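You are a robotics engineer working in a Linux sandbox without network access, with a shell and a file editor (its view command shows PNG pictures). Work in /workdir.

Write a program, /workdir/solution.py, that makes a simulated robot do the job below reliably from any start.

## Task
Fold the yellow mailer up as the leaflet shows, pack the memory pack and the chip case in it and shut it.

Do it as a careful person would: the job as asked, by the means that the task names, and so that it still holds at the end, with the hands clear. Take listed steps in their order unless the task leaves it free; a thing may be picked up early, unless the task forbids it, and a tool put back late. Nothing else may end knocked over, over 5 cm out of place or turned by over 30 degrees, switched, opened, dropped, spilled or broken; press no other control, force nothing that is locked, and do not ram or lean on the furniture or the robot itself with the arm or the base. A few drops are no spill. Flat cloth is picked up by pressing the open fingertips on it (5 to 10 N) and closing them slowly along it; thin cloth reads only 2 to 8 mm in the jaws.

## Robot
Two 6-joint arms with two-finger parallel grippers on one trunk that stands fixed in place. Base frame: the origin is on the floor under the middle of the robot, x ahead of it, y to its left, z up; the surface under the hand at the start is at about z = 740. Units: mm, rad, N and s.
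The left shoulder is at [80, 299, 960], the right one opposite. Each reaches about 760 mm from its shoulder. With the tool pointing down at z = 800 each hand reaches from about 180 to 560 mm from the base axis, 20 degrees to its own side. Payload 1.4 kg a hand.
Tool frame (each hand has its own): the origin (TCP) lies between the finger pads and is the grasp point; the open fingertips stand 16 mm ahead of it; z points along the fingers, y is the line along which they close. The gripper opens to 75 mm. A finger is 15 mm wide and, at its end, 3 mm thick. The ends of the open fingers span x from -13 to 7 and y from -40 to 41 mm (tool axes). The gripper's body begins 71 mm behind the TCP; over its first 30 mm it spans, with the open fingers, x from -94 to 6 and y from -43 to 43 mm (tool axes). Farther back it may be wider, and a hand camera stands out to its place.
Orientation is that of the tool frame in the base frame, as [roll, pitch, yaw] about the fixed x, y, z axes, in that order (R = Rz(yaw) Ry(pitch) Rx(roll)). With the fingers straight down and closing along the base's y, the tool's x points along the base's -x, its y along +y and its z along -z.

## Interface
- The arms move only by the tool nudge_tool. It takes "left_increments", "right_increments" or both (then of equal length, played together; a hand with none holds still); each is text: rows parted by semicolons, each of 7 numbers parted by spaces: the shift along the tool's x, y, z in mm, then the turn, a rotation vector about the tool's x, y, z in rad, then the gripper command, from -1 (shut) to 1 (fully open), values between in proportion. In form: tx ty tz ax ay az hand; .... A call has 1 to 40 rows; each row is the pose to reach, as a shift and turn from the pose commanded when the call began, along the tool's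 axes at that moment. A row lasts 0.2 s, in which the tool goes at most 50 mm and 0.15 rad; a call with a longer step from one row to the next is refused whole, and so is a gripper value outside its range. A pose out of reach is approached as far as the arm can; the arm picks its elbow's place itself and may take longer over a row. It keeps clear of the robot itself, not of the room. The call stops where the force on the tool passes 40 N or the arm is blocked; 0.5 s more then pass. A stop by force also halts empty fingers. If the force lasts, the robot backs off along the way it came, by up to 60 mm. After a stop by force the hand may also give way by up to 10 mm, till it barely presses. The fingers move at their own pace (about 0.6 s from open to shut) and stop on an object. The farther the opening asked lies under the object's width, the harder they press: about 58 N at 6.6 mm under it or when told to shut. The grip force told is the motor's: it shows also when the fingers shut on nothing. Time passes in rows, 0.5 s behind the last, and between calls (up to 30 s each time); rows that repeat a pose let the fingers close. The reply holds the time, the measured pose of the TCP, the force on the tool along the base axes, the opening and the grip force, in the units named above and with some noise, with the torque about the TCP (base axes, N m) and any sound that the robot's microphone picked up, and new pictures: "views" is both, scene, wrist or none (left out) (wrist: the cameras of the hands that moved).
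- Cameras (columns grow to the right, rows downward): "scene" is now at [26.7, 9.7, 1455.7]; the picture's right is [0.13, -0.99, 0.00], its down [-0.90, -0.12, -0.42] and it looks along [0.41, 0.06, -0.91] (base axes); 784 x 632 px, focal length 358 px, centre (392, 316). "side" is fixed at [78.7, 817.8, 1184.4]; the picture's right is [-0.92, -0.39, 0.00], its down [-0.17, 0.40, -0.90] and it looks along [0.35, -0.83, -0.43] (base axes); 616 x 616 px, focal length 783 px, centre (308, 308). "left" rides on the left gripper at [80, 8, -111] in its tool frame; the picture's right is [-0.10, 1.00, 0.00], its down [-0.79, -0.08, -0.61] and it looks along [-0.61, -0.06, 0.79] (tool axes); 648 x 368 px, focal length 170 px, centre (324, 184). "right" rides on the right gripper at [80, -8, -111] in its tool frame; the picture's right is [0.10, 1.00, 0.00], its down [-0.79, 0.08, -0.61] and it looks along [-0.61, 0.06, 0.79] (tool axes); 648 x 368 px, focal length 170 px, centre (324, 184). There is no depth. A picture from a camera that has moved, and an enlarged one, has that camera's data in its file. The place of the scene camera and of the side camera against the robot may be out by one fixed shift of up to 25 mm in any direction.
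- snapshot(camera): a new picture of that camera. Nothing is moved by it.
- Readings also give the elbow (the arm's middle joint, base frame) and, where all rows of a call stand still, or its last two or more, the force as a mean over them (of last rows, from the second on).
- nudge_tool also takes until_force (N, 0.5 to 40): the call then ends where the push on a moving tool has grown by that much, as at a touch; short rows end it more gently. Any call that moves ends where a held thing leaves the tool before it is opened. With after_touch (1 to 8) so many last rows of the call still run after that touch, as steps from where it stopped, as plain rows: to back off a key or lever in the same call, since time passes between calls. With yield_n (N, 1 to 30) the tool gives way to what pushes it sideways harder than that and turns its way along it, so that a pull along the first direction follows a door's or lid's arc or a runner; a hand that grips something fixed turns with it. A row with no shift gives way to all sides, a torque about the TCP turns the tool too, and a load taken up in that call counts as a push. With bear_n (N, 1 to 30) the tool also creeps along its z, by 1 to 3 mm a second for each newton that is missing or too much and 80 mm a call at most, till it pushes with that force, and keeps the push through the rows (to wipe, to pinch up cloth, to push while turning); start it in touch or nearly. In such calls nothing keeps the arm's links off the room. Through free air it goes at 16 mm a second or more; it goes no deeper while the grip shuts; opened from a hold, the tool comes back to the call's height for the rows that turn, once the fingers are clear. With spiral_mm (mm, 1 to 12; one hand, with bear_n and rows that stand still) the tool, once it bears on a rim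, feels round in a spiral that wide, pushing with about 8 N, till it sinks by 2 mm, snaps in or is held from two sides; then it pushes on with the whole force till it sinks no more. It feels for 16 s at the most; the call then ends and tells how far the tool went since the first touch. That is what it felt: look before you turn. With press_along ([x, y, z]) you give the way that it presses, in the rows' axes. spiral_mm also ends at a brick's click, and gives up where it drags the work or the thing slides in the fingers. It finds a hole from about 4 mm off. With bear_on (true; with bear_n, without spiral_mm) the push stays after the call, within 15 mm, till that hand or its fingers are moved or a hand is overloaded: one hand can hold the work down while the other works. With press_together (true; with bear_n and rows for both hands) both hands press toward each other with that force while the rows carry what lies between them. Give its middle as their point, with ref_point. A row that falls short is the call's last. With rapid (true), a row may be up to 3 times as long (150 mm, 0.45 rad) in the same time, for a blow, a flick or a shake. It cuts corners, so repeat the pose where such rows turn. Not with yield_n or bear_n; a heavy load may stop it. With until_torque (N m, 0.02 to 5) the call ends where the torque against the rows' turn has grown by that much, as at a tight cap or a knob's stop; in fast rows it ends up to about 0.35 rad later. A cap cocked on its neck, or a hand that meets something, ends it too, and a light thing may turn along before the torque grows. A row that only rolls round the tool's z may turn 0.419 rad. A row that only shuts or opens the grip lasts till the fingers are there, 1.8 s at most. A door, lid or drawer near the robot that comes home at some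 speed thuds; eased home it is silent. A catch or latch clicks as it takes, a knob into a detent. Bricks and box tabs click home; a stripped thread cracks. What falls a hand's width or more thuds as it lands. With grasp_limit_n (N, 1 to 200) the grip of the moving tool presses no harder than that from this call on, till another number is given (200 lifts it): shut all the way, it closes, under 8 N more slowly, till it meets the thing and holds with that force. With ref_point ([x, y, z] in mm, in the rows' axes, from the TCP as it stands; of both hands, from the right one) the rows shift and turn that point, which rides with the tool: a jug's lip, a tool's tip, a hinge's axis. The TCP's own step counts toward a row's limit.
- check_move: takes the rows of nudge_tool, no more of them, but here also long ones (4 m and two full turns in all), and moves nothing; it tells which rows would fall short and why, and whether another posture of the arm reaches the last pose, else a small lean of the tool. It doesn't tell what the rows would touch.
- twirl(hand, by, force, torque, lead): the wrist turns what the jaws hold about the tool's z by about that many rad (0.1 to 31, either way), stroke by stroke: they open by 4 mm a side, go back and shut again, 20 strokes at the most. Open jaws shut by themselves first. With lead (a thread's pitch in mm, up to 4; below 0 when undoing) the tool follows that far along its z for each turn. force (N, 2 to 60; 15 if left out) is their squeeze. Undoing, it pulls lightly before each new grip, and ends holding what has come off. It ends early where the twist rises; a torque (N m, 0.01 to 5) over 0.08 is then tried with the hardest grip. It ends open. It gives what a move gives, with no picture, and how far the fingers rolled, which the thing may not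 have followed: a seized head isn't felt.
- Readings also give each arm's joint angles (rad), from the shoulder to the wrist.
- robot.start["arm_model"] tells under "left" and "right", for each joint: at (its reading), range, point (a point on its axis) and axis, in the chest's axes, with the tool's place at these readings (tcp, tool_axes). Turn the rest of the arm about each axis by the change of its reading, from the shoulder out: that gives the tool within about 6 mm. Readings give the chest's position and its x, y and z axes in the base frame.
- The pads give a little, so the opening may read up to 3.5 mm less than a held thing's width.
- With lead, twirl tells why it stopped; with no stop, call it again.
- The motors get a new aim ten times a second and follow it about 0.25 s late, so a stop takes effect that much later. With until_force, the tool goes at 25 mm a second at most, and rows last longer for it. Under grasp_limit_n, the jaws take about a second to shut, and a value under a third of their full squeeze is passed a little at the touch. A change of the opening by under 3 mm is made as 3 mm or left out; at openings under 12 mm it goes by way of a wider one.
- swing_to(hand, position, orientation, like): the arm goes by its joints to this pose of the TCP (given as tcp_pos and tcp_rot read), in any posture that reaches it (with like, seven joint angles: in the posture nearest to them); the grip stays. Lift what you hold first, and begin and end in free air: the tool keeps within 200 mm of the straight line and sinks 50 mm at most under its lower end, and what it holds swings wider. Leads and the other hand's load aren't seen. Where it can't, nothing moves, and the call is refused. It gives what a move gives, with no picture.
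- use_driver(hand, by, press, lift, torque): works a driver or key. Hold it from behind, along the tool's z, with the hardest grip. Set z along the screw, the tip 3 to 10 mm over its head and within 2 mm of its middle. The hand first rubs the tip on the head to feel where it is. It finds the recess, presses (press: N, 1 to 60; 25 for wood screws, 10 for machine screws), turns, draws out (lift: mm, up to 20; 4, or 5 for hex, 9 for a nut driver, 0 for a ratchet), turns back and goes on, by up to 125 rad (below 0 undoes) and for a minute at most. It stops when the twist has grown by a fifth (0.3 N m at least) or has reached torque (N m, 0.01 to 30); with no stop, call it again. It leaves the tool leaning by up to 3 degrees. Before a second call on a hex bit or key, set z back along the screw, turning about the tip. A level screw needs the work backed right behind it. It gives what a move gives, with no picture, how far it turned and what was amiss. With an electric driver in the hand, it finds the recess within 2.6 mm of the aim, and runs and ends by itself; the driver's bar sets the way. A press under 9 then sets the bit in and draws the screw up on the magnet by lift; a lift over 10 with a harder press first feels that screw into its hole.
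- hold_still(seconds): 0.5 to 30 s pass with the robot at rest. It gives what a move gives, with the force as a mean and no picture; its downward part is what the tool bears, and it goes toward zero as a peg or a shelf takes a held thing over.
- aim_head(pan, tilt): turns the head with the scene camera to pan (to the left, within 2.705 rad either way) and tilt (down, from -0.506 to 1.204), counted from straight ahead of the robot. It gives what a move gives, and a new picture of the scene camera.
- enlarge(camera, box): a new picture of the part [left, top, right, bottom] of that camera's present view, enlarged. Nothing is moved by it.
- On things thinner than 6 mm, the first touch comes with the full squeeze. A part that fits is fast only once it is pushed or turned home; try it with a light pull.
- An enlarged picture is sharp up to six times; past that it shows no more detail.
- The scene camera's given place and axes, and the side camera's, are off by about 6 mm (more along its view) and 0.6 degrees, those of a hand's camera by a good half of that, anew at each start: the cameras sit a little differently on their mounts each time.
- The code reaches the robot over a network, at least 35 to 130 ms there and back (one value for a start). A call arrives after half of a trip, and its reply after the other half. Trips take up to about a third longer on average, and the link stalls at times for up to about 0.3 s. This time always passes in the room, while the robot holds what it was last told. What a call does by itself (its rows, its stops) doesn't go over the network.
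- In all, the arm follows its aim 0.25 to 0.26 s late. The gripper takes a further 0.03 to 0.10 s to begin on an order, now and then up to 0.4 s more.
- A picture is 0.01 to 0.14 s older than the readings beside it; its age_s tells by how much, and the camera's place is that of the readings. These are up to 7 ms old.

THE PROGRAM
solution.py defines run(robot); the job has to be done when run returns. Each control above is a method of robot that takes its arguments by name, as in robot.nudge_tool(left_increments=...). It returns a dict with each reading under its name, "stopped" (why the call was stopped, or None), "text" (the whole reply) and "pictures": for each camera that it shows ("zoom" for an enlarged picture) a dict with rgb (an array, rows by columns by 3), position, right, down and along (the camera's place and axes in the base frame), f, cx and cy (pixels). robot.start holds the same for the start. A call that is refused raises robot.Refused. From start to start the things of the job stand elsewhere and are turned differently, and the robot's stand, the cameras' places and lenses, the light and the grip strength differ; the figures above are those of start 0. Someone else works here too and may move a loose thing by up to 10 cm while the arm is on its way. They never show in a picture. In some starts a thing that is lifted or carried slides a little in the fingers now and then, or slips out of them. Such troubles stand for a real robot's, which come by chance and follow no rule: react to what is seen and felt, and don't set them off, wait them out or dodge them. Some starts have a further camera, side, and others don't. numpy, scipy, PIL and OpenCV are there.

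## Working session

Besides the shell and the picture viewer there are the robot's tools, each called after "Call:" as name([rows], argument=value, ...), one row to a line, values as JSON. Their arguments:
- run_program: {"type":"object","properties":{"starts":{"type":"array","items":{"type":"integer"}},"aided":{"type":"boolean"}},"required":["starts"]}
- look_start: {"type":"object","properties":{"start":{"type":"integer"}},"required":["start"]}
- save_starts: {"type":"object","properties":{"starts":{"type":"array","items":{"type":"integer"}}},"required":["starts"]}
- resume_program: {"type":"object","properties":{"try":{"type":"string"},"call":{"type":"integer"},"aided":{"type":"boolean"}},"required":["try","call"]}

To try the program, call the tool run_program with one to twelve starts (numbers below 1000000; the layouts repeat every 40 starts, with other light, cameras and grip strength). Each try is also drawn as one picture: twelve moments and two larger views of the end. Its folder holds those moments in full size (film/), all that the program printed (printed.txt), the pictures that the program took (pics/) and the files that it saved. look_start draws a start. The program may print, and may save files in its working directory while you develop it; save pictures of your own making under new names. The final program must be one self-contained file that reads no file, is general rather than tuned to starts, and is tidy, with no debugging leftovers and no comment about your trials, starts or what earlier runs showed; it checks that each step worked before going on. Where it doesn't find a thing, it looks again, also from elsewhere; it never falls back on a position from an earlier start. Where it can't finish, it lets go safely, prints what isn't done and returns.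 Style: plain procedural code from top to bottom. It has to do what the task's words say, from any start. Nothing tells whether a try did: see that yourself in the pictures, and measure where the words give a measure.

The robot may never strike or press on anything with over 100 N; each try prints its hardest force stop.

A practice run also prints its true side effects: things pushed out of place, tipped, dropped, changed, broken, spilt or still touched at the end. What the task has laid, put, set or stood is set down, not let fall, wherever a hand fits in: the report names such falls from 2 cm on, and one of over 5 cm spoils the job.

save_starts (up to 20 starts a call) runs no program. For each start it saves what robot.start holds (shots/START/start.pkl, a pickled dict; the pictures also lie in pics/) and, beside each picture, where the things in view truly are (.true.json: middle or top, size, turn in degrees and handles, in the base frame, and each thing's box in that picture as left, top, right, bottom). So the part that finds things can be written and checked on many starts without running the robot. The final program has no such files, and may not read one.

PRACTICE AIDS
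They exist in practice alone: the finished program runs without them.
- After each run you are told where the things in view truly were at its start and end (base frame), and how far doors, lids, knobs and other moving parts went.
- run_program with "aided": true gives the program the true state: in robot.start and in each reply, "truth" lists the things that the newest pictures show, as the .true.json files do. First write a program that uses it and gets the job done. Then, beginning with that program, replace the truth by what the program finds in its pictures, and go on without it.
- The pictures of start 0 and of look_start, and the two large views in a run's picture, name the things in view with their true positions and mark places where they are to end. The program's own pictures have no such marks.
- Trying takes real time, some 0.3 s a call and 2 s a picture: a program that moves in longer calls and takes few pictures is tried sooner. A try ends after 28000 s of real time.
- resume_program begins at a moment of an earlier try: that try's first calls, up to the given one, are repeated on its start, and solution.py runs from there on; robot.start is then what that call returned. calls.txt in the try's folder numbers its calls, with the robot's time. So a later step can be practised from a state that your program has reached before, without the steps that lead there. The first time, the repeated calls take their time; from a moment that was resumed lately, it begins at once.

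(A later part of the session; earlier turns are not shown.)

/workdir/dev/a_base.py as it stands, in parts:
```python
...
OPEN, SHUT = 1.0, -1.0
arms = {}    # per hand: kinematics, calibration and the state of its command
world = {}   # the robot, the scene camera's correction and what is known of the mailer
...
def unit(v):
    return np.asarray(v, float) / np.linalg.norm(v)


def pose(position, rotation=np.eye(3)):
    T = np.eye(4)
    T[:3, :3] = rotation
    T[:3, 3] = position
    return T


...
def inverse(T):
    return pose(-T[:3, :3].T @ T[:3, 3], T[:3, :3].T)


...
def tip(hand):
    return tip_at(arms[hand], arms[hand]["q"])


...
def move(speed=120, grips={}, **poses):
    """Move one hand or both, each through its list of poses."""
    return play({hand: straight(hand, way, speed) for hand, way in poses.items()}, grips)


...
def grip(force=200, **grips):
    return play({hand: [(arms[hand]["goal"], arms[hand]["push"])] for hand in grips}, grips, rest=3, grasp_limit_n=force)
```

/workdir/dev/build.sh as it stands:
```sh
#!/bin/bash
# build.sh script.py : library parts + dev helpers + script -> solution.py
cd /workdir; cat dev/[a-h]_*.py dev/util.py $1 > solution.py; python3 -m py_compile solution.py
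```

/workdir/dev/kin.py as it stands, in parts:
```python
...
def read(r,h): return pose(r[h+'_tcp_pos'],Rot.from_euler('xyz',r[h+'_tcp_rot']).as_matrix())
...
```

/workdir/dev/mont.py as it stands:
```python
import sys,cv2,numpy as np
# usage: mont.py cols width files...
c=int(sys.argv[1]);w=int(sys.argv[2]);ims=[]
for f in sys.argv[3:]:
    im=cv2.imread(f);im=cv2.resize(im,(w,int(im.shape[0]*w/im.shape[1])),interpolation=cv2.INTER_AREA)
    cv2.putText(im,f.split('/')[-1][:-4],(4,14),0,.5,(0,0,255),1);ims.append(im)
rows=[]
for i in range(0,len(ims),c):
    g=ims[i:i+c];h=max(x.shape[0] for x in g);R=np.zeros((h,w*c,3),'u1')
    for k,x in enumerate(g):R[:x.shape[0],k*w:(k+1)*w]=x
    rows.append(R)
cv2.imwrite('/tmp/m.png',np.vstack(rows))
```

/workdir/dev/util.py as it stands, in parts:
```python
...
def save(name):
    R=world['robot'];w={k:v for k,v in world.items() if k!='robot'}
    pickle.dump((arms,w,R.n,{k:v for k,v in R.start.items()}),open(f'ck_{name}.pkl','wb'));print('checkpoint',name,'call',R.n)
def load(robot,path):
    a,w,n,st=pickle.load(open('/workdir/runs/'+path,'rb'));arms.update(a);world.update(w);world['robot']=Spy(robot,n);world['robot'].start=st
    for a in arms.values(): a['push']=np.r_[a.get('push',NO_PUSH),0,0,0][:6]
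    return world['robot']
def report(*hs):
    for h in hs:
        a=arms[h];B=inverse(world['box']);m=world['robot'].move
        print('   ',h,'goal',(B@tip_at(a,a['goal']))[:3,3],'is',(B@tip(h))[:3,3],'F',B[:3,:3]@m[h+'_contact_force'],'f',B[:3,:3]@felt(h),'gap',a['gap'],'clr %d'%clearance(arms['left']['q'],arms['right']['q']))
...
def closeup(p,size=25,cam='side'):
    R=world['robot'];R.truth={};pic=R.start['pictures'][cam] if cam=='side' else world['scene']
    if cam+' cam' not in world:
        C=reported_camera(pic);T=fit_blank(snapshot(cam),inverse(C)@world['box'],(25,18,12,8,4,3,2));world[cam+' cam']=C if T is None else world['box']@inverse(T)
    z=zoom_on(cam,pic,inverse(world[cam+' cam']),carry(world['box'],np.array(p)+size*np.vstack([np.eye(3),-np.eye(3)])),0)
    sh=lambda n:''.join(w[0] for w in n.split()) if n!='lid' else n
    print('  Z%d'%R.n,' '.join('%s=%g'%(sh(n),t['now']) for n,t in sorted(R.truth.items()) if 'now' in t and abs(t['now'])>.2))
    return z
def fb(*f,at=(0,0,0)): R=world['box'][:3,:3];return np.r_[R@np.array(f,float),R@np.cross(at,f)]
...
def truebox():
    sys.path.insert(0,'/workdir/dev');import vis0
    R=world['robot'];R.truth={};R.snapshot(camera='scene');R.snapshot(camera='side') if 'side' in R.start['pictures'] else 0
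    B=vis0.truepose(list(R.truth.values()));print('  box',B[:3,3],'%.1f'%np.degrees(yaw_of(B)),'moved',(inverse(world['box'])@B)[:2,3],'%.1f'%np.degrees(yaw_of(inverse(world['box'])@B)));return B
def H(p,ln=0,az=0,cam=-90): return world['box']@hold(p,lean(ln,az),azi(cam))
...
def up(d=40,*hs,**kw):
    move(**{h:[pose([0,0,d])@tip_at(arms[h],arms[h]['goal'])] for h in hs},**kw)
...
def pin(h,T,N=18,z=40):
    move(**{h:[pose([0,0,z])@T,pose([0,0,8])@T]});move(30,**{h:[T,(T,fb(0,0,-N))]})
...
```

```bash
cd /workdir
cat >> dev/util.py <<'E'
def VZ(a): a=np.radians(a);return np.array([0,-np.cos(a),np.sin(a)])
def Z(p=(0,0,50),s=150): return closeup(list(p),s)
E
cat > dev/x2.py <<'E'
def run(robot):
    robot=load(robot,'032_start3/ck_flat.pkl');B=world['box']
    L=H([-10,92,1.4],50,175,-108)
    move(left=[pose([0,0,40])@L],right=[H([60,-90,60],8,-45,0)],grips=dict(right=OPEN));pin('left',L,15)
    to=unit([-32,200,0]);u=np.array([24,0,0]);back=np.array([0,51.5,0])
    pad=lambda p,ln:H(p,ln,-90,0)@pose([0,-37.5,0])
    at=np.array([0,-37.5,-3])
    def A(a,N,Fz,ln=6,deep=0): return pad(u+back+161.8*VZ(a)+[0,0,-1.4]-deep*VZ(90-ln),ln),fb(*(N*to+[0,0,Fz]),at=at)
    move(right=[pad([24,-115,30],6),pad([24,-115,6],6)]);T=pad([24,-115,-1.4],6);move(30,right=[T,(T,fb(0,0,-3,at=at))])
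    move(30,right=[A(0,6,-3)],left=[(L,fb(0,-3,-15))])
    move(50,right=[A(0,6,0),A(3,6,.5),A(8,6,.5),A(14,5,.5),A(20,4,.5),A(30,2.5,.5,12),A(40,1.5,.5,20),A(48,1,.5,25)]);report('right');Z()
    move(50,right=[A(48,.5,.5,28,20)],left=[(L,fb(0,0,-15))]);report('right');Z()
    P=lambda a,w,s=40:H(u+back+103*VZ(a)+s*VZ(w),90-w,-90,0)
    move(60,right=[P(48,48)],grips=dict(right=SHUT));grip(right=SHUT);report('right');Z()
    move(60,right=[P(36,56),P(24,66),P(12,78),(P(0,90),fb(0,0,-4))]);report('right');Z()
    save('a')
    Lf=H([-55,25,1.4],40,180,-108)
    move(left=[L,pose([0,0,50])@L]);Z();pin('left',Lf,15,50);Z()
    grip(right=OPEN);up(40,'right');Z()
    F=lambda w,s=48:H(np.array([55,-51.5,0])+s*VZ(w)+4.5*VZ(w-90),20,-10,0)
    move(right=[pose([0,0,40])@F(35)],grips=dict(right=SHUT));move(right=[F(35)])
    for w in(90,120,135,150):
        move(60,right=[F(x) for x in np.linspace(w-55 if w==90 else w-15,w,4)]);report('right');Z()
    robot.hold_still(seconds=5);Z()
    move(60,right=[F(x) for x in(130,110,90,70,60)]);up(50,'right');Z()
    save('b')
E
dev/build.sh dev/x2.py
```

```text
(no output)
```

Call:
resume_program(try="032_start3", call=73, aided=true)

```text
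start 3: the program ran to its end; ended at 169 s after 39 calls; force stops 0; side effects: mailer back is still touched; picture: runs/036_start3/film.png
truly, at the start (base frame, mm): yellow mailer middle [456.0, -36.0, 741.0], turned -83.0 degrees; memory pack middle [476.0, 263.0, 748.0], turned 97.0 degrees; yellow mailer inside top [460.0, -35.0, 743.0], turned -83.0 degrees; chip case middle [499.0, -374.0, 748.0], turned 36.0 degrees; yellow mailer left inner wall middle [434.0, 148.0, 741.0], turned to -0.0 degrees (shut 90.0, open 0.0); yellow mailer right inner wall middle [479.0, -220.0, 741.0], turned to -0.0 degrees (shut 90.0, open 0.0)
truly, at the end (base frame, mm): yellow mailer middle [322.0, 39.0, 742.0], turned -84.0 degrees; memory pack middle [476.0, 263.0, 748.0], turned 97.0 degrees; yellow mailer inside top [325.0, 39.0, 743.0], turned -84.0 degrees; chip case middle [499.0, -374.0, 748.0], turned 36.0 degrees; yellow mailer back wall middle [402.0, 47.0, 741.0], turned to -0.0 degrees (shut 90.0, open 0.0); yellow mailer lid middle [481.0, 54.0, 742.0], turned to 0.2 degrees (shut 90.0, open 0.0); yellow mailer left back ear middle [390.0, 156.0, 742.0], turned to 0.1 degrees (shut 90.0, open 0.0); yellow mailer left lid wing middle [471.0, 155.0, 742.0], turned to 0.4 degrees (shut 90.0, open 0.0); yellow mailer right outer wall middle [333.0, -81.0, 742.0], turned to 0.3 degrees (shut 90.0, open 0.0); yellow mailer right wall top middle [337.0, -114.0, 742.0], turned to 1.1 degrees (shut 90.0, open 0.0); yellow mailer right front ear middle [253.0, -79.0, 742.0], turned to 0.8 degrees (shut 90.0, open 0.0); yellow mailer right back ear middle [411.0, -63.0, 742.0], turned to 0.2 degrees (shut 90.0, open 0.0); yellow mailer right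 inner wall middle [340.0, -146.0, 743.0], turned to 1.1 degrees (shut 90.0, open 0.0); yellow mailer right lid wing middle [491.0, -46.0, 742.0], turned to 0.1 degrees (shut 90.0, open 0.0); yellow mailer left outer wall middle [310.0, 159.0, 742.0], turned to 0.0 degrees (shut 90.0, open 0.0); yellow mailer tuck flap middle [557.0, 62.0, 742.0], turned to 0.1 degrees (shut 90.0, open 0.0)
truly, parts that move: yellow mailer left inner wall turns from 90 (shut) to 0 (open) degrees: -0 at the start, -0 to -0 on the way, 0 at the end; yellow mailer right inner wall turns from 90 (shut) to 0 (open) degrees: -0 at the start, -0 to 1.2 on the way, 1.1 at the end; yellow mailer right outer wall turns from 90 (shut) to 0 (open) degrees: 0 at the start, 0 to 0.4 on the way, 0.3 at the end; yellow mailer left outer wall turns from 90 (shut) to 0 (open) degrees: -0 at the start, -0 to 0.2 on the way, 0 at the end; yellow mailer right wall top turns from 90 (shut) to 0 (open) degrees: 1.1 at the start, 0.9 to 1.1 on the way, 1.1 at the end; yellow mailer left wall top turns from 90 (shut) to 0 (open) degrees: 1 at the start, 0.9 to 1 on the way, 0.9 at the end; yellow mailer right back ear turns from 90 (shut) to 0 (open) degrees: 0.1 at the start, 0.1 to 0.2 on the way, 0.2 at the end; yellow mailer left back ear turns from 90 (shut) to 0 (open) degrees: 0.2 at the start, 0.1 to 0.2 on the way, 0.1 at the end
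    right goal [ 24.  -22.8 134.7] is [ 21.2 -18.6 137.3] F [-0.2  1.2 -3.3] f [-0.2  0.6  0.2] gap 75.0 clr 81
  Z82 lwt=1 lid=0.3 row=0.3
    right goal [ 24.  -14.3 118.8] is [ 21.5 -12.8 120.1] F [-0.5  1.6  3.1] f [-0.   1.  -0.5] gap 75.0 clr 82
  Z84 lwt=1 lid=0.3 row=0.3
    right goal [ 24.  -44.2 106.3] is [ 23.  -45.  106.4] F [-5.1  3.1 -2.2] f [-0.3  0.2  0.9] gap 0.0 clr 117
  Z87 lwt=0.9 lid=0.3 row=0.3
    right goal [ 24.  -51.5  40. ] is [ 26.3 -56.1  30. ] F [ 5.2 -7.   1.2] f [ 0.  -0.2  1. ] gap 0.0 clr 79
  Z89 lid=0.3 row=0.3
checkpoint a call 89
  Z91 bw=-3.8 lid=0.5 rwt=0.9
  Z94 llw=0.4 rfe=0.8 riw=1.2 row=0.4 rwt=1.1
  Z97 llw=0.4 rfe=0.8 row=0.3 rwt=1.1
    right goal [ 55. -56.  48.] is [ 55.2 -56.9  47. ] F [ 3.5 -6.7 -0.1] f [ 0.4 -0.6  2. ] gap 0.0 clr 111
  Z101 llw=0.4 rfe=0.8 riw=1.2 row=0.3 rwt=1.1
    right goal [ 55.  -31.4  43.8] is [ 55.6 -32.1  43.7] F [ 2.4 -7.2  1.2] f [ 0.1 -0.2  0.7] gap 0.0 clr 97
  Z103 llw=0.4 rfe=0.8 riw=1.2 row=0.3 rwt=1.1
    right goal [ 55.  -20.7  37.1] is [ 56.  -21.6  36. ] F [ 2.8 -6.3  1.1] f [-0.  -0.1  0.5] gap 0.0 clr 90
  Z105 llw=0.4 rfe=0.8 riw=1.2 row=0.3 rwt=1.1
    right goal [ 55.  -12.2  27.9] is [ 56.1 -15.2  27.7] F [ 2.9 -6.7  1.4] f [-0.2  0.4  0.1] gap 0.0 clr 86
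  Z107 llw=0.4 rfe=0.8 riw=1.2 row=0.3 rwt=1.1
  Z109 llw=0.4 rfe=0.8 riw=1.1 row=0.3 rwt=1.1
  Z112 llw=0.4 rfe=0.8 riw=1.1 row=0.3 rwt=1.1
checkpoint b call 112
```

```bash
cd /workdir; cat runs/036_start3/calls.txt | sed -n 74,95p | cut -c1-150; python3 dev/mont.py 3 400 $(ls runs/036_start3/pics/*zoom.png | head -6) 
```

```text
74 119.4 s nudge_tool
75 120.8 s nudge_tool
76 123.2 s nudge_tool
77 124.7 s nudge_tool
78 126.3 s nudge_tool
79 127.7 s nudge_tool
80 132.3 s nudge_tool
81 132.4 s snapshot
82 132.6 s enlarge
83 133.8 s nudge_tool
84 133.8 s enlarge
85 135.4 s nudge_tool
86 136.8 s nudge_tool
87 136.9 s enlarge
88 139.9 s nudge_tool
89 140.0 s enlarge
90 141.8 s nudge_tool
91 141.8 s enlarge
92 143.8 s nudge_tool
93 146.2 s nudge_tool
94 146.3 s enlarge
95 148.1 s nudge_tool
```

View /tmp/m.png

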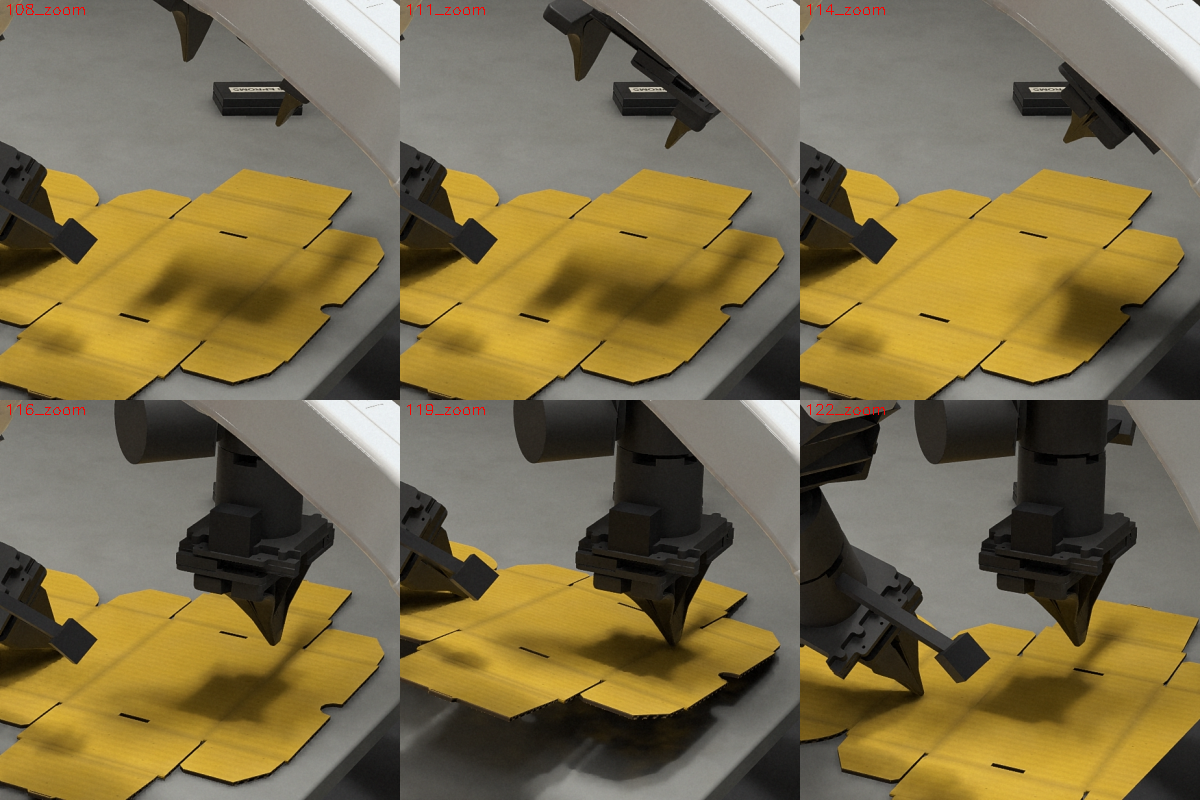

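```bash
cd /workdir; cat > dev/x2.py <<'E'
def run(robot):
    robot=load(robot,'032_start3/ck_flat.pkl');B=world['box']
    for ln,az,cam,g in((0,0,-90,SHUT),(30,180,-108,SHUT),(50,175,-108,SHUT)):
      for u,v,z in((-160,20,1.4),(-160,80,-1.4)):
        L=H([u,v,z],ln,az,cam);move(left=[pose([0,0,30])@L,pose([0,0,8])@L]);s=[]
        for N in(2,5,8,11,14,18):
            move(30,left=[L,(L,fb(0,0,-N))] if N==2 else [(L,fb(0,0,-N))]);s.append((inverse(B)@tip('left'))[2,3]-z)
            if z>0 and N in(5,18): closeup([u,v,2],8)
        print(ln,z,np.array(s))
        move(30,left=[L]);move(60,left=[L@pose([0,0,-30])])
      B=world['box']=truebox()
E
dev/build.sh dev/x2.py
```

```text
(no output)
```

Call:
resume_program(try="032_start3", call=73, aided=true)

```text
start 3: the program ran to its end; ended at 191 s after 67 calls; force stops 0; side effects: mailer left inner is still touched; picture: runs/037_start3/film.png
truly, at the start (base frame, mm): yellow mailer middle [456.0, -36.0, 741.0], turned -83.0 degrees; memory pack middle [476.0, 263.0, 748.0], turned 97.0 degrees; yellow mailer inside top [460.0, -35.0, 743.0], turned -83.0 degrees; chip case middle [499.0, -374.0, 748.0], turned 36.0 degrees; yellow mailer left inner wall middle [434.0, 148.0, 741.0], turned to -0.0 degrees (shut 90.0, open 0.0); yellow mailer right inner wall middle [479.0, -220.0, 741.0], turned to -0.0 degrees (shut 90.0, open 0.0)
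truly, at the end (base frame, mm): yellow mailer middle [449.0, 25.0, 747.0], turned -89.0 degrees; memory pack middle [473.0, 289.0, 748.0], turned 97.0 degrees; yellow mailer inside top [453.0, 25.0, 749.0], turned -89.0 degrees; chip case middle [499.0, -374.0, 748.0], turned 36.0 degrees; yellow mailer left inner wall middle [447.0, 210.0, 757.0], turned to 4.4 degrees (shut 90.0, open 0.0); yellow mailer left wall top middle [447.0, 179.0, 753.0], turned to 0.2 degrees (shut 90.0, open 0.0); yellow mailer left outer wall middle [448.0, 146.0, 751.0], turned to 1.7 degrees (shut 90.0, open 0.0); yellow mailer left back ear middle [527.0, 137.0, 747.0], turned to 0.2 degrees (shut 90.0, open 0.0); yellow mailer left front ear middle [368.0, 134.0, 753.0], turned to 0.2 degrees (shut 90.0, open 0.0); yellow mailer right front ear middle [371.0, -86.0, 748.0], turned to 0.1 degrees (shut 90.0, open 0.0); yellow mailer right wall top middle [452.0, -128.0, 744.0], turned to 1.0 degrees (shut 90.0, open 0.0); yellow mailer right outer wall middle [451.0, -95.0, 744.0], turned to 0.1 degrees (shut 90.0, open 0.0); yellow mailer right inner wall middle [452.0, -160.0, 743.0], turned to -0.0 degrees (shut 90.0, open 0.0); yellow mailer left lid wing middle [608.0, 129.0, 746.0], turned to 0.1 degrees (shut 90.0, open 0.0); yellow mailer back wall middle [530.0, 27.0, 744.0], turned to 1.1 degrees (shut 90.0, open 0.0); yellow mailer right back ear middle [530.0, -83.0, 742.0], turned to 0.9 degrees (shut 90.0, open 0.0)
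truly, parts that move: yellow mailer left inner wall turns from 90 (shut) to 0 (open) degrees: -0 at the start, -0.1 to 18.3 on the way, 4.4 at the end; yellow mailer right inner wall turns from 90 (shut) to 0 (open) degrees: -0 at the start, -0 to -0 on the way, -0 at the end; yellow mailer right outer wall turns from 90 (shut) to 0 (open) degrees: 0 at the start, 0 to 0.1 on the way, 0.1 at the end; yellow mailer left outer wall turns from 90 (shut) to 0 (open) degrees: -0 at the start, -0.2 to 4.3 on the way, 1.7 at the end; yellow mailer right wall top turns from 90 (shut) to 0 (open) degrees: 1.1 at the start, 1 to 1.1 on the way, 1 at the end; yellow mailer left wall top turns from 90 (shut) to 0 (open) degrees: 1 at the start, -0.7 to 8.5 on the way, 0.2 at the end; yellow mailer right back ear turns from 90 (shut) to 0 (open) degrees: 0.1 at the start, 0.1 to 0.9 on the way, 0.9 at the end; yellow mailer left back ear turns from 90 (shut) to 0 (open) degrees: 0.2 at the start, 0.2 to 0.2 on the way, 0.2 at the end
  Z78 liw=0.3 rwt=1.1
  Z83 liw=0.8 lwt=-0.6 rwt=1.1
0 1.4 [-0.1 -0.3 -0.5 -0.7 -0.8 -1.1]
0 -1.4 [ 0.1 -0.1 -0.2 -0.3 -0.9 -1.1]
  box [388.2  -0.3 741.4] -88.5 moved [-0.  -0.1] -0.0
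  Z100 liw=0.7 lwt=-0.6 rwt=1
  Z105 liw=0.7 lwt=-0.6 rwt=1
30 1.4 [ 1.4  0.9  0.4  0.1 -0.6 -0.9]
30 -1.4 [ 1.5  0.9  0.6  0.5  0.2 -0.4]
  box [388.2  -0.3 741.4] -88.5 moved [0. 0.] 0.0
  Z122 liw=0.6 lwt=-0.6 rwt=1
  Z127 liw=0.7 lwt=-0.5 rwt=1
50 1.4 [ 1.8  0.9  0.1 -0.3 -0.8 -1.8]
50 -1.4 [7.5 5.9 5.  4.3 3.8 3.1]
  box [449.3  25.4 741.4] -89.2 moved [-24.1  61.7] -0.7
```

```bash
cd /workdir; python3 dev/mont.py 3 400 $(ls runs/037_start3/pics/*zoom.png | sed -n '2p;4p;5p;6p') $(ls runs/037_start3/pics/*side.png | tail -1) runs/037_start3/film/$(ls runs/037_start3/film | tail -1)
```

```text
(no output)
```

View /tmp/m.png

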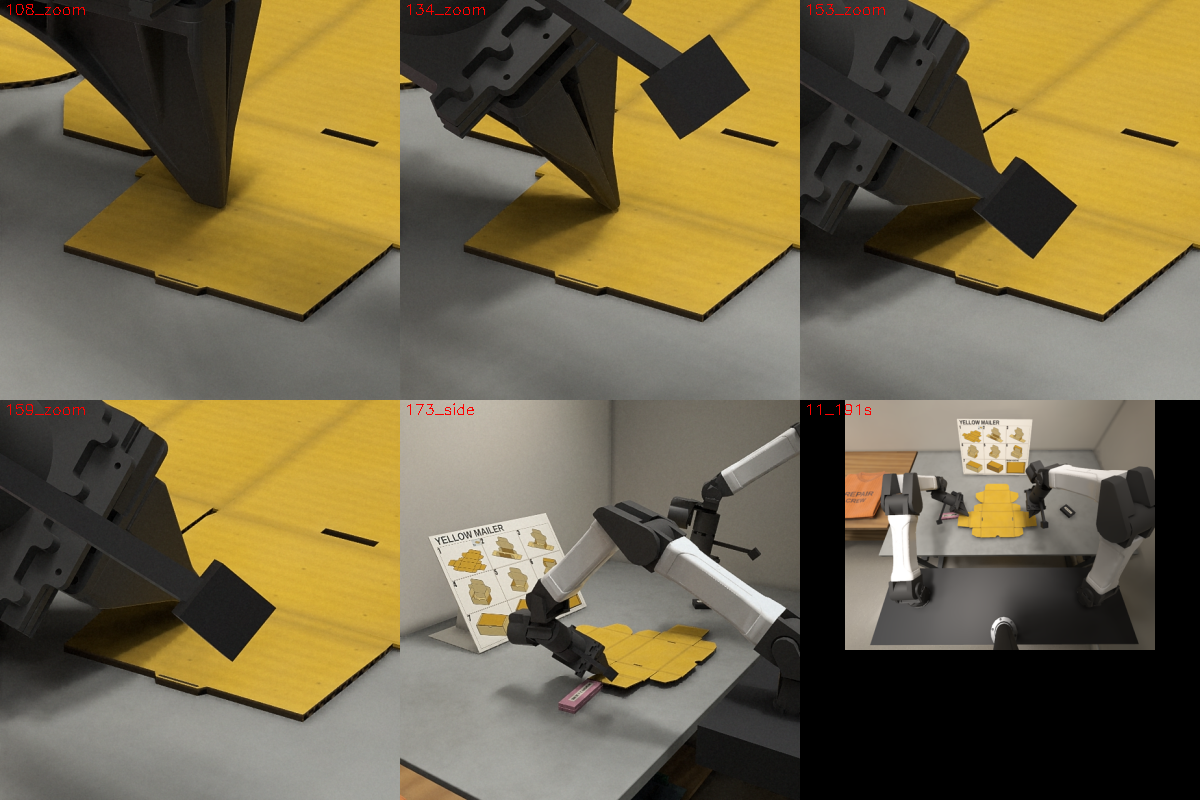

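```bash
cd /workdir
cat >> dev/util.py <<'E'
def G(mm): return mm/37.5-1
def finger(p,ln,az,cam,g,low=True):
    "pose that puts the lower (or upper) finger's pad end at p"
    T=H(p,ln,az,cam);s=np.sign(T[2,1])*(1 if low else -1);return T@pose([0,s*g/2,0])
E
cat > dev/x2.py <<'E'
def run(robot):
    robot=load(robot,'032_start3/ck_flat.pkl');B=world['box']
    L=finger([-10,92,3.4],48,175,-108,16)
    move(left=[pose([0,0,40])@L],right=[H([60,-90,60],8,-45,0)],grips=dict(right=OPEN,left=G(16)));pin('left',L,15);report('left')
    to=unit([-32,200,0]);u=np.array([24,0,0]);back=np.array([0,51.5,0])
    pad=lambda p,ln:H(p,ln,-90,0)@pose([0,-37.5,0])
    at=np.array([0,-37.5,-3])
    def A(a,N,Fz,ln=6,deep=0): return pad(u+back+161.8*VZ(a)+[0,0,-1.4]-deep*VZ(90-ln),ln),fb(*(N*to+[0,0,Fz]),at=at)
    move(right=[pad([24,-115,30],6),pad([24,-115,6],6)]);T=pad([24,-115,-1.4],6);move(30,right=[T,(T,fb(0,0,-3,at=at))]);report('right')
    move(30,right=[A(0,6,-3)],left=[(L,fb(0,-3,-15))]);report('right');Z([24,-110,0],12)
    for a in(3,6,9,12,15,18,22):
        move(50,right=([A(0,6,0)] if a==3 else [])+[A(a,6,.5)]);report('right');Z(u+back+161.8*VZ(a),12)
    save('a')
    move(left=[L]);move(left=[pose([0,0,50])@L]);Z()
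E
dev/build.sh dev/x2.py
```

```text
(no output)
```

Call:
resume_program(try="032_start3", call=73, aided=true)

```text
start 3: the program ran to its end; ended at 139 s after 25 calls; force stops 0; side effects: none; picture: runs/038_start3/film.png
truly, at the start (base frame, mm): yellow mailer middle [456.0, -36.0, 741.0], turned -83.0 degrees; memory pack middle [476.0, 263.0, 748.0], turned 97.0 degrees; yellow mailer inside top [460.0, -35.0, 743.0], turned -83.0 degrees; chip case middle [499.0, -374.0, 748.0], turned 36.0 degrees; yellow mailer left inner wall middle [434.0, 148.0, 741.0], turned to -0.0 degrees (shut 90.0, open 0.0); yellow mailer right inner wall middle [479.0, -220.0, 741.0], turned to -0.0 degrees (shut 90.0, open 0.0)
truly, at the end (base frame, mm): yellow mailer middle [391.0, 0.0, 744.0], turned -88.0 degrees; memory pack middle [476.0, 263.0, 748.0], turned 97.0 degrees; yellow mailer inside top [395.0, 0.0, 746.0], turned -88.0 degrees; chip case middle [499.0, -374.0, 748.0], turned 36.0 degrees; yellow mailer back wall middle [472.0, 3.0, 742.0], turned to 3.2 degrees (shut 90.0, open 0.0); yellow mailer front wall middle [311.0, -2.0, 749.0], turned to 0.2 degrees (shut 90.0, open 0.0); yellow mailer lid middle [552.0, 5.0, 742.0], turned to -0.4 degrees (shut 90.0, open 0.0); yellow mailer left back ear middle [467.0, 113.0, 742.0], turned to 0.7 degrees (shut 90.0, open 0.0); yellow mailer left lid wing middle [549.0, 106.0, 742.0], turned to 0.3 degrees (shut 90.0, open 0.0); yellow mailer right front ear middle [315.0, -112.0, 749.0], turned to 0.0 degrees (shut 90.0, open 0.0); yellow mailer right outer wall middle [395.0, -120.0, 744.0], turned to -0.0 degrees (shut 90.0, open 0.0); yellow mailer right back ear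 middle [474.0, -107.0, 742.0], turned to 0.1 degrees (shut 90.0, open 0.0); yellow mailer left outer wall middle [388.0, 121.0, 744.0], turned to 0.1 degrees (shut 90.0, open 0.0); yellow mailer left front ear middle [308.0, 108.0, 749.0], turned to 0.1 degrees (shut 90.0, open 0.0); yellow mailer right lid wing middle [555.0, -96.0, 742.0], turned to 0.1 degrees (shut 90.0, open 0.0); yellow mailer tuck flap middle [627.0, 8.0, 742.0], turned to 0.1 degrees (shut 90.0, open 0.0)
truly, parts that move: yellow mailer left inner wall turns from 90 (shut) to 0 (open) degrees: -0 at the start, -0 to -0 on the way, 0 at the end; yellow mailer right inner wall turns from 90 (shut) to 0 (open) degrees: -0 at the start, -0 to -0 on the way, -0 at the end; yellow mailer right outer wall turns from 90 (shut) to 0 (open) degrees: 0 at the start, -0.3 to 0 on the way, -0 at the end; yellow mailer left outer wall turns from 90 (shut) to 0 (open) degrees: -0 at the start, -0.1 to 0.1 on the way, 0.1 at the end; yellow mailer right wall top turns from 90 (shut) to 0 (open) degrees: 1.1 at the start, 1.1 to 1.1 on the way, 1.1 at the end; yellow mailer left wall top turns from 90 (shut) to 0 (open) degrees: 1 at the start, 1 to 1 on the way, 1 at the end; yellow mailer right back ear turns from 90 (shut) to 0 (open) degrees: 0.1 at the start, 0.1 to 0.1 on the way, 0.1 at the end; yellow mailer left back ear turns from 90 (shut) to 0 (open) degrees: 0.2 at the start, 0.2 to 0.7 on the way, 0.7 at the end
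    left goal [-4.8 90.3  9.3] is [-9.8 87.7  5.7] F [-1.9 -8.6 18. ] f [  0.4  -0.2 -14.7] gap 15.0 clr 120
    right goal [ 24.  -77.7   2.5] is [ 23.4 -79.3   4. ] F [ 1.9 -0.5  8.1] f [ 0.2  1.1 -5.1] gap 74.9 clr 72
    right goal [ 24.  -73.    2.5] is [ 24.  -71.8   4.2] F [  6.8 -10.6   6.1] f [-0.7  6.6 -4.5] gap 75.0 clr 67
  Z81 
    right goal [ 24.  -72.8  11. ] is [ 23.9 -71.   10.7] F [ 0.5 -7.7 -5.5] f [-0.9  5.8  0.5] gap 75.0 clr 66
  Z83 bw=1.8
    right goal [ 24.  -72.1  19.4] is [ 24.  -70.6  18.5] F [ 1.3 -7.2 -4.9] f [-0.9  5.8  0.7] gap 75.0 clr 65
  Z85 bw=4.2 fw=1
    right goal [ 24.  -71.   27.8] is [ 24.  -69.7  26.6] F [ 0.4 -7.5 -4.5] f [-0.9  5.6  0.9] gap 75.0 clr 66
  Z87 bw=6.6 fw=2.1
    right goal [ 24.  -69.5  36.2] is [ 24.1 -68.2  35.4] F [ 0.9 -7.3 -4.6] f [-0.9  5.7  0.8] gap 75.0 clr 66
  Z89 bw=9.3 fw=3.3
    right goal [ 24.  -67.5  44.4] is [ 24.3 -66.8  43.4] F [ 0.5 -6.5 -5.1] f [-0.9  5.6  1. ] gap 75.0 clr 67
  Z91 bw=11.8 fw=4.6 lid=0.3
    right goal [ 24.  -65.1  52.5] is [ 24.3 -64.2  52.3] F [ 1.9 -7.6 -3.9] f [-0.8  5.4  1.7] gap 75.0 clr 68
  Z93 bw=14.4 fw=5.7 lid=0.3
    right goal [ 24.  -61.2  63.1] is [ 24.2 -60.5  62.8] F [ 1.5 -6.8 -4.5] f [-0.9  5.5  1.1] gap 75.0 clr 70
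  Z95 bw=18.1 fw=6.1 lid=0.4
checkpoint a call 95
  Z98 bw=3.2 lbe=0.7 llw=0.3 lid=-0.4
```

```bash
cd /workdir
cat > dev/x2.py <<'E'
def run(robot):
    robot=load(robot,'032_start3/ck_flat.pkl');B=world['box']
    L=finger([-10,92,3.4],48,175,-108,16)
    move(left=[pose([0,0,40])@L],right=[H([60,-90,60],8,-45,0)],grips=dict(right=OPEN,left=G(16)));pin('left',L,15)
    to=unit([-32,200,0]);u=np.array([24,0,0]);back=np.array([0,51.5,0])
    pad=lambda p,ln:H(p,ln,-90,0)@pose([0,-37.5,0])
    at=np.array([0,-37.5,-3])
    def A(a,N,Fz,ln=6,deep=0): return pad(u+back+161.8*VZ(a)+[0,0,-1.4]-deep*VZ(90-ln),ln),fb(*(N*to+[0,0,Fz]),at=at)
    move(right=[pad([24,-115,30],6),pad([24,-115,6],6)]);T=pad([24,-115,-1.4],6);move(30,right=[T,(T,fb(0,0,-3,at=at))])
    move(30,right=[A(0,8,-3)],left=[(L,fb(0,-3,-15))])
    move(50,right=[A(0,8,0),A(3,8,0),A(8,8,0),A(15,8,0),A(25,6,0)]);report('right');Z()
    move(50,right=[A(35,4,0,12),A(48,2.5,0,22)]);report('right');Z()
    move(50,right=[A(48,1,0,25,20)],left=[(L,fb(0,0,-15))]);report('right');Z()
    P=lambda a,w,s=40:H(u+back+103*VZ(a)+s*VZ(w),90-w,-90,0)
    move(60,right=[P(48,48)],grips=dict(right=SHUT));grip(right=SHUT);report('right');Z()
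    if arms['right']['gap']<.5: return
    move(60,right=[P(36,56),P(24,66),P(12,78),(P(0,90),fb(0,0,-4))]);report('right');Z()
    save('a')
    Lf=H([-55,25,1.4],28,180,-108)
    move(left=[L]);move(left=[pose([0,0,50])@L]);Z();grip(left=SHUT);pin('left',Lf,15,50);Z()
    grip(right=OPEN);up(40,'right');Z()
    save('b')
    F=lambda w,s=48:H(np.array([55,-51.5,0])+s*VZ(w)+4.5*VZ(w-90),20,-10,0)
    move(right=[pose([0,0,40])@F(35)],grips=dict(right=SHUT));move(right=[F(35)])
    for w in(90,120,135,150):
        move(60,right=[F(x) for x in np.linspace(w-55 if w==90 else w-15,w,4)]);report('right');Z()
    robot.hold_still(seconds=5);Z()
    move(60,right=[F(x) for x in(130,110,90,70,60)]);up(50,'right');Z()
    save('c')
E
dev/build.sh dev/x2.py
```

```text
(no output)
```

Call:
resume_program(try="032_start3", call=73, aided=true)

```text
start 3: the program ran to its end; ended at 138 s after 16 calls; force stops 0; side effects: mailer back is still touched; picture: runs/039_start3/film.png
truly, at the start (base frame, mm): yellow mailer middle [456.0, -36.0, 741.0], turned -83.0 degrees; memory pack middle [476.0, 263.0, 748.0], turned 97.0 degrees; yellow mailer inside top [460.0, -35.0, 743.0], turned -83.0 degrees; chip case middle [499.0, -374.0, 748.0], turned 36.0 degrees; yellow mailer left inner wall middle [434.0, 148.0, 741.0], turned to -0.0 degrees (shut 90.0, open 0.0); yellow mailer right inner wall middle [479.0, -220.0, 741.0], turned to -0.0 degrees (shut 90.0, open 0.0)
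truly, at the end (base frame, mm): yellow mailer middle [388.0, 0.0, 744.0], turned -88.0 degrees; memory pack middle [476.0, 263.0, 748.0], turned 97.0 degrees; yellow mailer inside top [392.0, 0.0, 746.0], turned -88.0 degrees; chip case middle [499.0, -374.0, 748.0], turned 36.0 degrees; yellow mailer back wall middle [469.0, 2.0, 741.0], turned to 3.2 degrees (shut 90.0, open 0.0); yellow mailer lid middle [548.0, 4.0, 742.0], turned to 0.5 degrees (shut 90.0, open 0.0); yellow mailer left back ear middle [465.0, 112.0, 742.0], turned to 0.2 degrees (shut 90.0, open 0.0); yellow mailer left lid wing middle [546.0, 105.0, 742.0], turned to 0.2 degrees (shut 90.0, open 0.0); yellow mailer front wall middle [308.0, -3.0, 749.0], turned to 0.2 degrees (shut 90.0, open 0.0); yellow mailer right back ear middle [471.0, -108.0, 742.0], turned to 0.1 degrees (shut 90.0, open 0.0); yellow mailer left outer wall middle [385.0, 120.0, 745.0], turned to 0.4 degrees (shut 90.0, open 0.0); yellow mailer right lid wing middle [551.0, -97.0, 742.0], turned to 0.1 degrees (shut 90.0, open 0.0); yellow mailer right front ear middle [312.0, -113.0, 749.0], turned to 0.1 degrees (shut 90.0, open 0.0); yellow mailer tuck flap middle [624.0, 6.0, 742.0], turned to 0.0 degrees (shut 90.0, open 0.0); yellow mailer right outer wall middle [391.0, -121.0, 745.0], turned to 0.2 degrees (shut 90.0, open 0.0); yellow mailer left wall top middle [384.0, 153.0, 745.0], turned to 1.0 degrees (shut 90.0, open 0.0)
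truly, parts that move: yellow mailer left inner wall turns from 90 (shut) to 0 (open) degrees: -0 at the start, -0 to -0 on the way, 0 at the end; yellow mailer right inner wall turns from 90 (shut) to 0 (open) degrees: -0 at the start, -0 to -0 on the way, -0 at the end; yellow mailer right outer wall turns from 90 (shut) to 0 (open) degrees: 0 at the start, 0 to 0.2 on the way, 0.2 at the end; yellow mailer left outer wall turns from 90 (shut) to 0 (open) degrees: -0 at the start, -0 to 0.4 on the way, 0.4 at the end; yellow mailer right wall top turns from 90 (shut) to 0 (open) degrees: 1.1 at the start, 1.1 to 1.1 on the way, 1.1 at the end; yellow mailer left wall top turns from 90 (shut) to 0 (open) degrees: 1 at the start, 1 to 1 on the way, 1 at the end; yellow mailer right back ear turns from 90 (shut) to 0 (open) degrees: 0.1 at the start, 0.1 to 0.1 on the way, 0.1 at the end; yellow mailer left back ear turns from 90 (shut) to 0 (open) degrees: 0.2 at the start, 0.2 to 0.2 on the way, 0.2 at the end
    right goal [ 24.  -57.8  70.9] is [ 24.4 -57.4  70.7] F [ 1.  -7.7 -3.9] f [-0.9  5.7  0.2] gap 75.0 clr 71
  Z82 bw=21 fw=6.6 lid=0.4
    right goal [ 24.  -22.  132.9] is [ 18.3  -8.9 139.5] F [-6.   6.5  0.3] f [-0.1  0.2  0.4] gap 75.0 clr 72
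  Z84 bw=3.2 low=0.4 lwt=1 lid=0.5
    right goal [ 24.  -14.3 116.6] is [ 21.8 -10.4 119.1] F [-0.7  1.7  2.9] f [-0.2  1.2 -1. ] gap 75.0 clr 72
  Z86 bw=3.2 low=0.4 lwt=1 lid=0.5
    right goal [ 24.  -44.2 106.3] is [ 22.8 -45.5 107. ] F [-6.4  2.6 -1.9] f [-0.3  0.8  0.2] gap 0.0 clr 113
  Z89 bw=3.2 low=0.4 lwt=1 lid=0.5
```

```bash
cd /workdir
python3 - <<'E'
s=open('/workdir/dev/x2.py').read()
a=s.index("    def A(a,N,Fz");b=s.index("    move(right=[pad([24,-115,30]")
s=s[:a]+"""    def A(a,N,Ft,ln=6): return pad(u+back+161.8*VZ(a)+[0,0,-1.4],ln),fb(*(N*(-VZ(a+4*min(a/15,1))+[-.15,0,0])+Ft*VZ(a+90)),at=at)
"""+s[b:]
a=s.index("    move(50,right=[A(0,8,0)");b=s.index("    if arms['right']['gap']<.5")
s=s[:a]+"""    move(50,right=[A(0,8,0),A(5,8,.8),A(10,8,1.6),A(15,8,2.2),A(25,8,2.2),A(35,7,2),A(45,6,1.8)]);report('right');Z()
    robot.hold_still(seconds=3);Z()
    move(60,right=[A(35,5,1),A(25,2,0),A(22,0,0),pose(B[:3,:3]@[0,-15,0])@A(22,0,0)[0]],left=[(L,fb(0,0,-15))]);report('right');Z()
    save('a0')
    P=lambda a,w,s=40:H(u+back+103*VZ(a)+s*VZ(w),90-w,-90,0)
    move(right=[P(25,42,75)]);Z();move(right=[P(25,42)]);Z()
    grip(right=SHUT);report('right');Z()
"""+s[b:]
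s=s.replace("[P(36,56),P(24,66),P(12,78),","[P(22,54),P(16,66),P(8,78),")
open('/workdir/dev/x2.py','w').write(s)
E
dev/build.sh dev/x2.py
```

```text
(no output)
```

Call:
resume_program(try="032_start3", call=73, aided=true)

```text
start 3: the program ran to its end; ended at 179 s after 46 calls; force stops 0; side effects: mailer is still touched; picture: runs/040_start3/film.png
truly, at the start (base frame, mm): yellow mailer middle [456.0, -36.0, 741.0], turned -83.0 degrees; memory pack middle [476.0, 263.0, 748.0], turned 97.0 degrees; yellow mailer inside top [460.0, -35.0, 743.0], turned -83.0 degrees; chip case middle [499.0, -374.0, 748.0], turned 36.0 degrees; yellow mailer left inner wall middle [434.0, 148.0, 741.0], turned to -0.0 degrees (shut 90.0, open 0.0); yellow mailer right inner wall middle [479.0, -220.0, 741.0], turned to -0.0 degrees (shut 90.0, open 0.0)
truly, at the end (base frame, mm): yellow mailer middle [391.0, 4.0, 741.0], turned -87.0 degrees; memory pack middle [476.0, 263.0, 748.0], turned 97.0 degrees; yellow mailer inside top [395.0, 4.0, 743.0], turned -87.0 degrees; chip case middle [499.0, -374.0, 748.0], turned 36.0 degrees; yellow mailer left outer wall middle [384.0, 124.0, 742.0], turned to 0.2 degrees (shut 90.0, open 0.0); yellow mailer left back ear middle [464.0, 118.0, 742.0], turned to 0.2 degrees (shut 90.0, open 0.0); yellow mailer back wall middle [472.0, 8.0, 741.0], turned to 0.0 degrees (shut 90.0, open 0.0); yellow mailer right front ear middle [332.0, -110.0, 766.0], turned to -0.0 degrees (shut 90.0, open 0.0); yellow mailer left wall top middle [382.0, 157.0, 742.0], turned to 0.9 degrees (shut 90.0, open 0.0); yellow mailer left front ear middle [320.0, 110.0, 766.0], turned to 0.2 degrees (shut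 90.0, open 0.0); yellow mailer front wall middle [325.0, 0.0, 767.0], turned to 60.2 degrees (shut 90.0, open 0.0); yellow mailer left inner wall middle [381.0, 189.0, 742.0], turned to -0.0 degrees (shut 90.0, open 0.0); yellow mailer left lid wing middle [546.0, 114.0, 742.0], turned to 0.2 degrees (shut 90.0, open 0.0); yellow mailer right outer wall middle [398.0, -117.0, 742.0], turned to 0.8 degrees (shut 90.0, open 0.0); yellow mailer lid middle [552.0, 13.0, 742.0], turned to -0.0 degrees (shut 90.0, open 0.0); yellow mailer right wall top middle [400.0, -149.0, 742.0], turned to 0.8 degrees (shut 90.0, open 0.0)
truly, parts that move: yellow mailer left inner wall turns from 90 (shut) to 0 (open) degrees: -0 at the start, -0 to -0 on the way, -0 at the end; yellow mailer right inner wall turns from 90 (shut) to 0 (open) degrees: -0 at the start, -0 to -0 on the way, -0 at the end; yellow mailer right outer wall turns from 90 (shut) to 0 (open) degrees: 0 at the start, 0 to 1.1 on the way, 0.8 at the end; yellow mailer left outer wall turns from 90 (shut) to 0 (open) degrees: -0 at the start, -0 to 1.2 on the way, 0.2 at the end; yellow mailer right wall top turns from 90 (shut) to 0 (open) degrees: 1.1 at the start, 0.8 to 1.1 on the way, 0.8 at the end; yellow mailer left wall top turns from 90 (shut) to 0 (open) degrees: 1 at the start, 0.9 to 1 on the way, 0.9 at the end; yellow mailer right back ear turns from 90 (shut) to 0 (open) degrees: 0.1 at the start, 0.1 to 1 on the way, 1 at the end; yellow mailer left back ear turns from 90 (shut) to 0 (open) degrees: 0.2 at the start, 0.2 to 0.2 on the way, 0.2 at the end
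    right goal [ 24.  -25.6 116.9] is [ 24.5 -27.8 114.5] F [  8.2 -13.6   1. ] f [-0.8  5.6 -2.1] gap 75.0 clr 62
  Z82 bw=40 fw=7.2 low=0.6 lid=0.5 row=0.3
  Z84 bw=40.2 fw=7.2 low=0.6 lid=0.5 row=0.3
    right goal [ 24.  -76.2  63.1] is [ 23.3 -76.7  63.1] F [-6.2  5.4 -1. ] f [-0.   0.2 -0.1] gap 75.0 clr 79
  Z86 bw=17.1 fw=1.2 low=0.6 lid=0.5 row=0.4
checkpoint a0 call 86
  Z88 bw=17.1 fw=1.2 low=0.7 lwt=1 lid=0.5
  Z90 bw=17.1 fw=1.2 low=0.7 lid=0.5 row=0.5
    right goal [ 24.  -71.6  70.3] is [ 26.3 -70.3  68.7] F [ 5.5 -2.7  3.2] f [-0.6  0.  -0.2] gap 2.5 clr 128
  Z92 bw=24.4 fw=16.1 llw=0.3 low=1.2 lid=0.5 row=0.9
    right goal [ 24.  -51.5  40. ] is [ 26.5 -53.7  37.2] F [ 5.  -6.6  3.9] f [-0.  -0.3 -4. ] gap 2.5 clr 72
  Z94 fw=88.7 llw=0.3 low=0.9 lid=0.5 row=0.9 rwt=1
checkpoint a call 94
  Z97 bw=-11.1 fw=104.1 llw=0.3 low=0.9 lid=0.5 row=1.1 rwt=1
  Z101 fw=89.6 lwt=1 row=0.9 rwt=0.9
  Z104 fw=57.2 lwt=1 row=0.9 rwt=0.9
checkpoint b call 104
    right goal [ 55. -56.  48.] is [ 54.8 -65.3  45.3] F [ 2.9 -7.6  0.9] f [0.8 0.8 1.7] gap 0.0 clr 96
  Z108 fw=78.3 lwt=1 row=0.9 rwt=0.9
    right goal [ 55.  -31.4  43.8] is [ 54.9 -44.8  42.3] F [ 3.  -9.2  1.7] f [ 0.3  1.8 -0.6] gap 0.0 clr 81
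  Z110 fw=98.9 lwt=1 row=0.9 rwt=0.9
    right goal [ 55.  -20.7  37.1] is [ 55.3 -43.4  34.3] F [  2.4 -10.1   2.9] f [ 0.2  3.2 -1.4] gap 0.0 clr 76
  Z112 fw=102.3 lwt=1 rbe=1 row=0.9 rwt=0.9
    right goal [ 55.  -12.2  27.9] is [ 55.7 -42.8  24.6] F [  2.2 -10.7   4.6] f [ 0.6  4.1 -0.9] gap 0.0 clr 74
  Z114 fw=107.2 lwt=1 rbe=1 row=0.9 rwt=0.9
  Z116 fw=107.2 lwt=0.9 rbe=1 row=0.9 rwt=0.9
  Z119 fw=60.2 lwt=0.9 row=0.8 rwt=0.8
checkpoint c call 119
```

```bash
cd /workdir; python3 dev/mont.py 3 450 $(ls runs/040_start3/pics/*zoom.png | sed -n '1p;6p;7p;8p;10p;14p')
```

```text
(no output)
```

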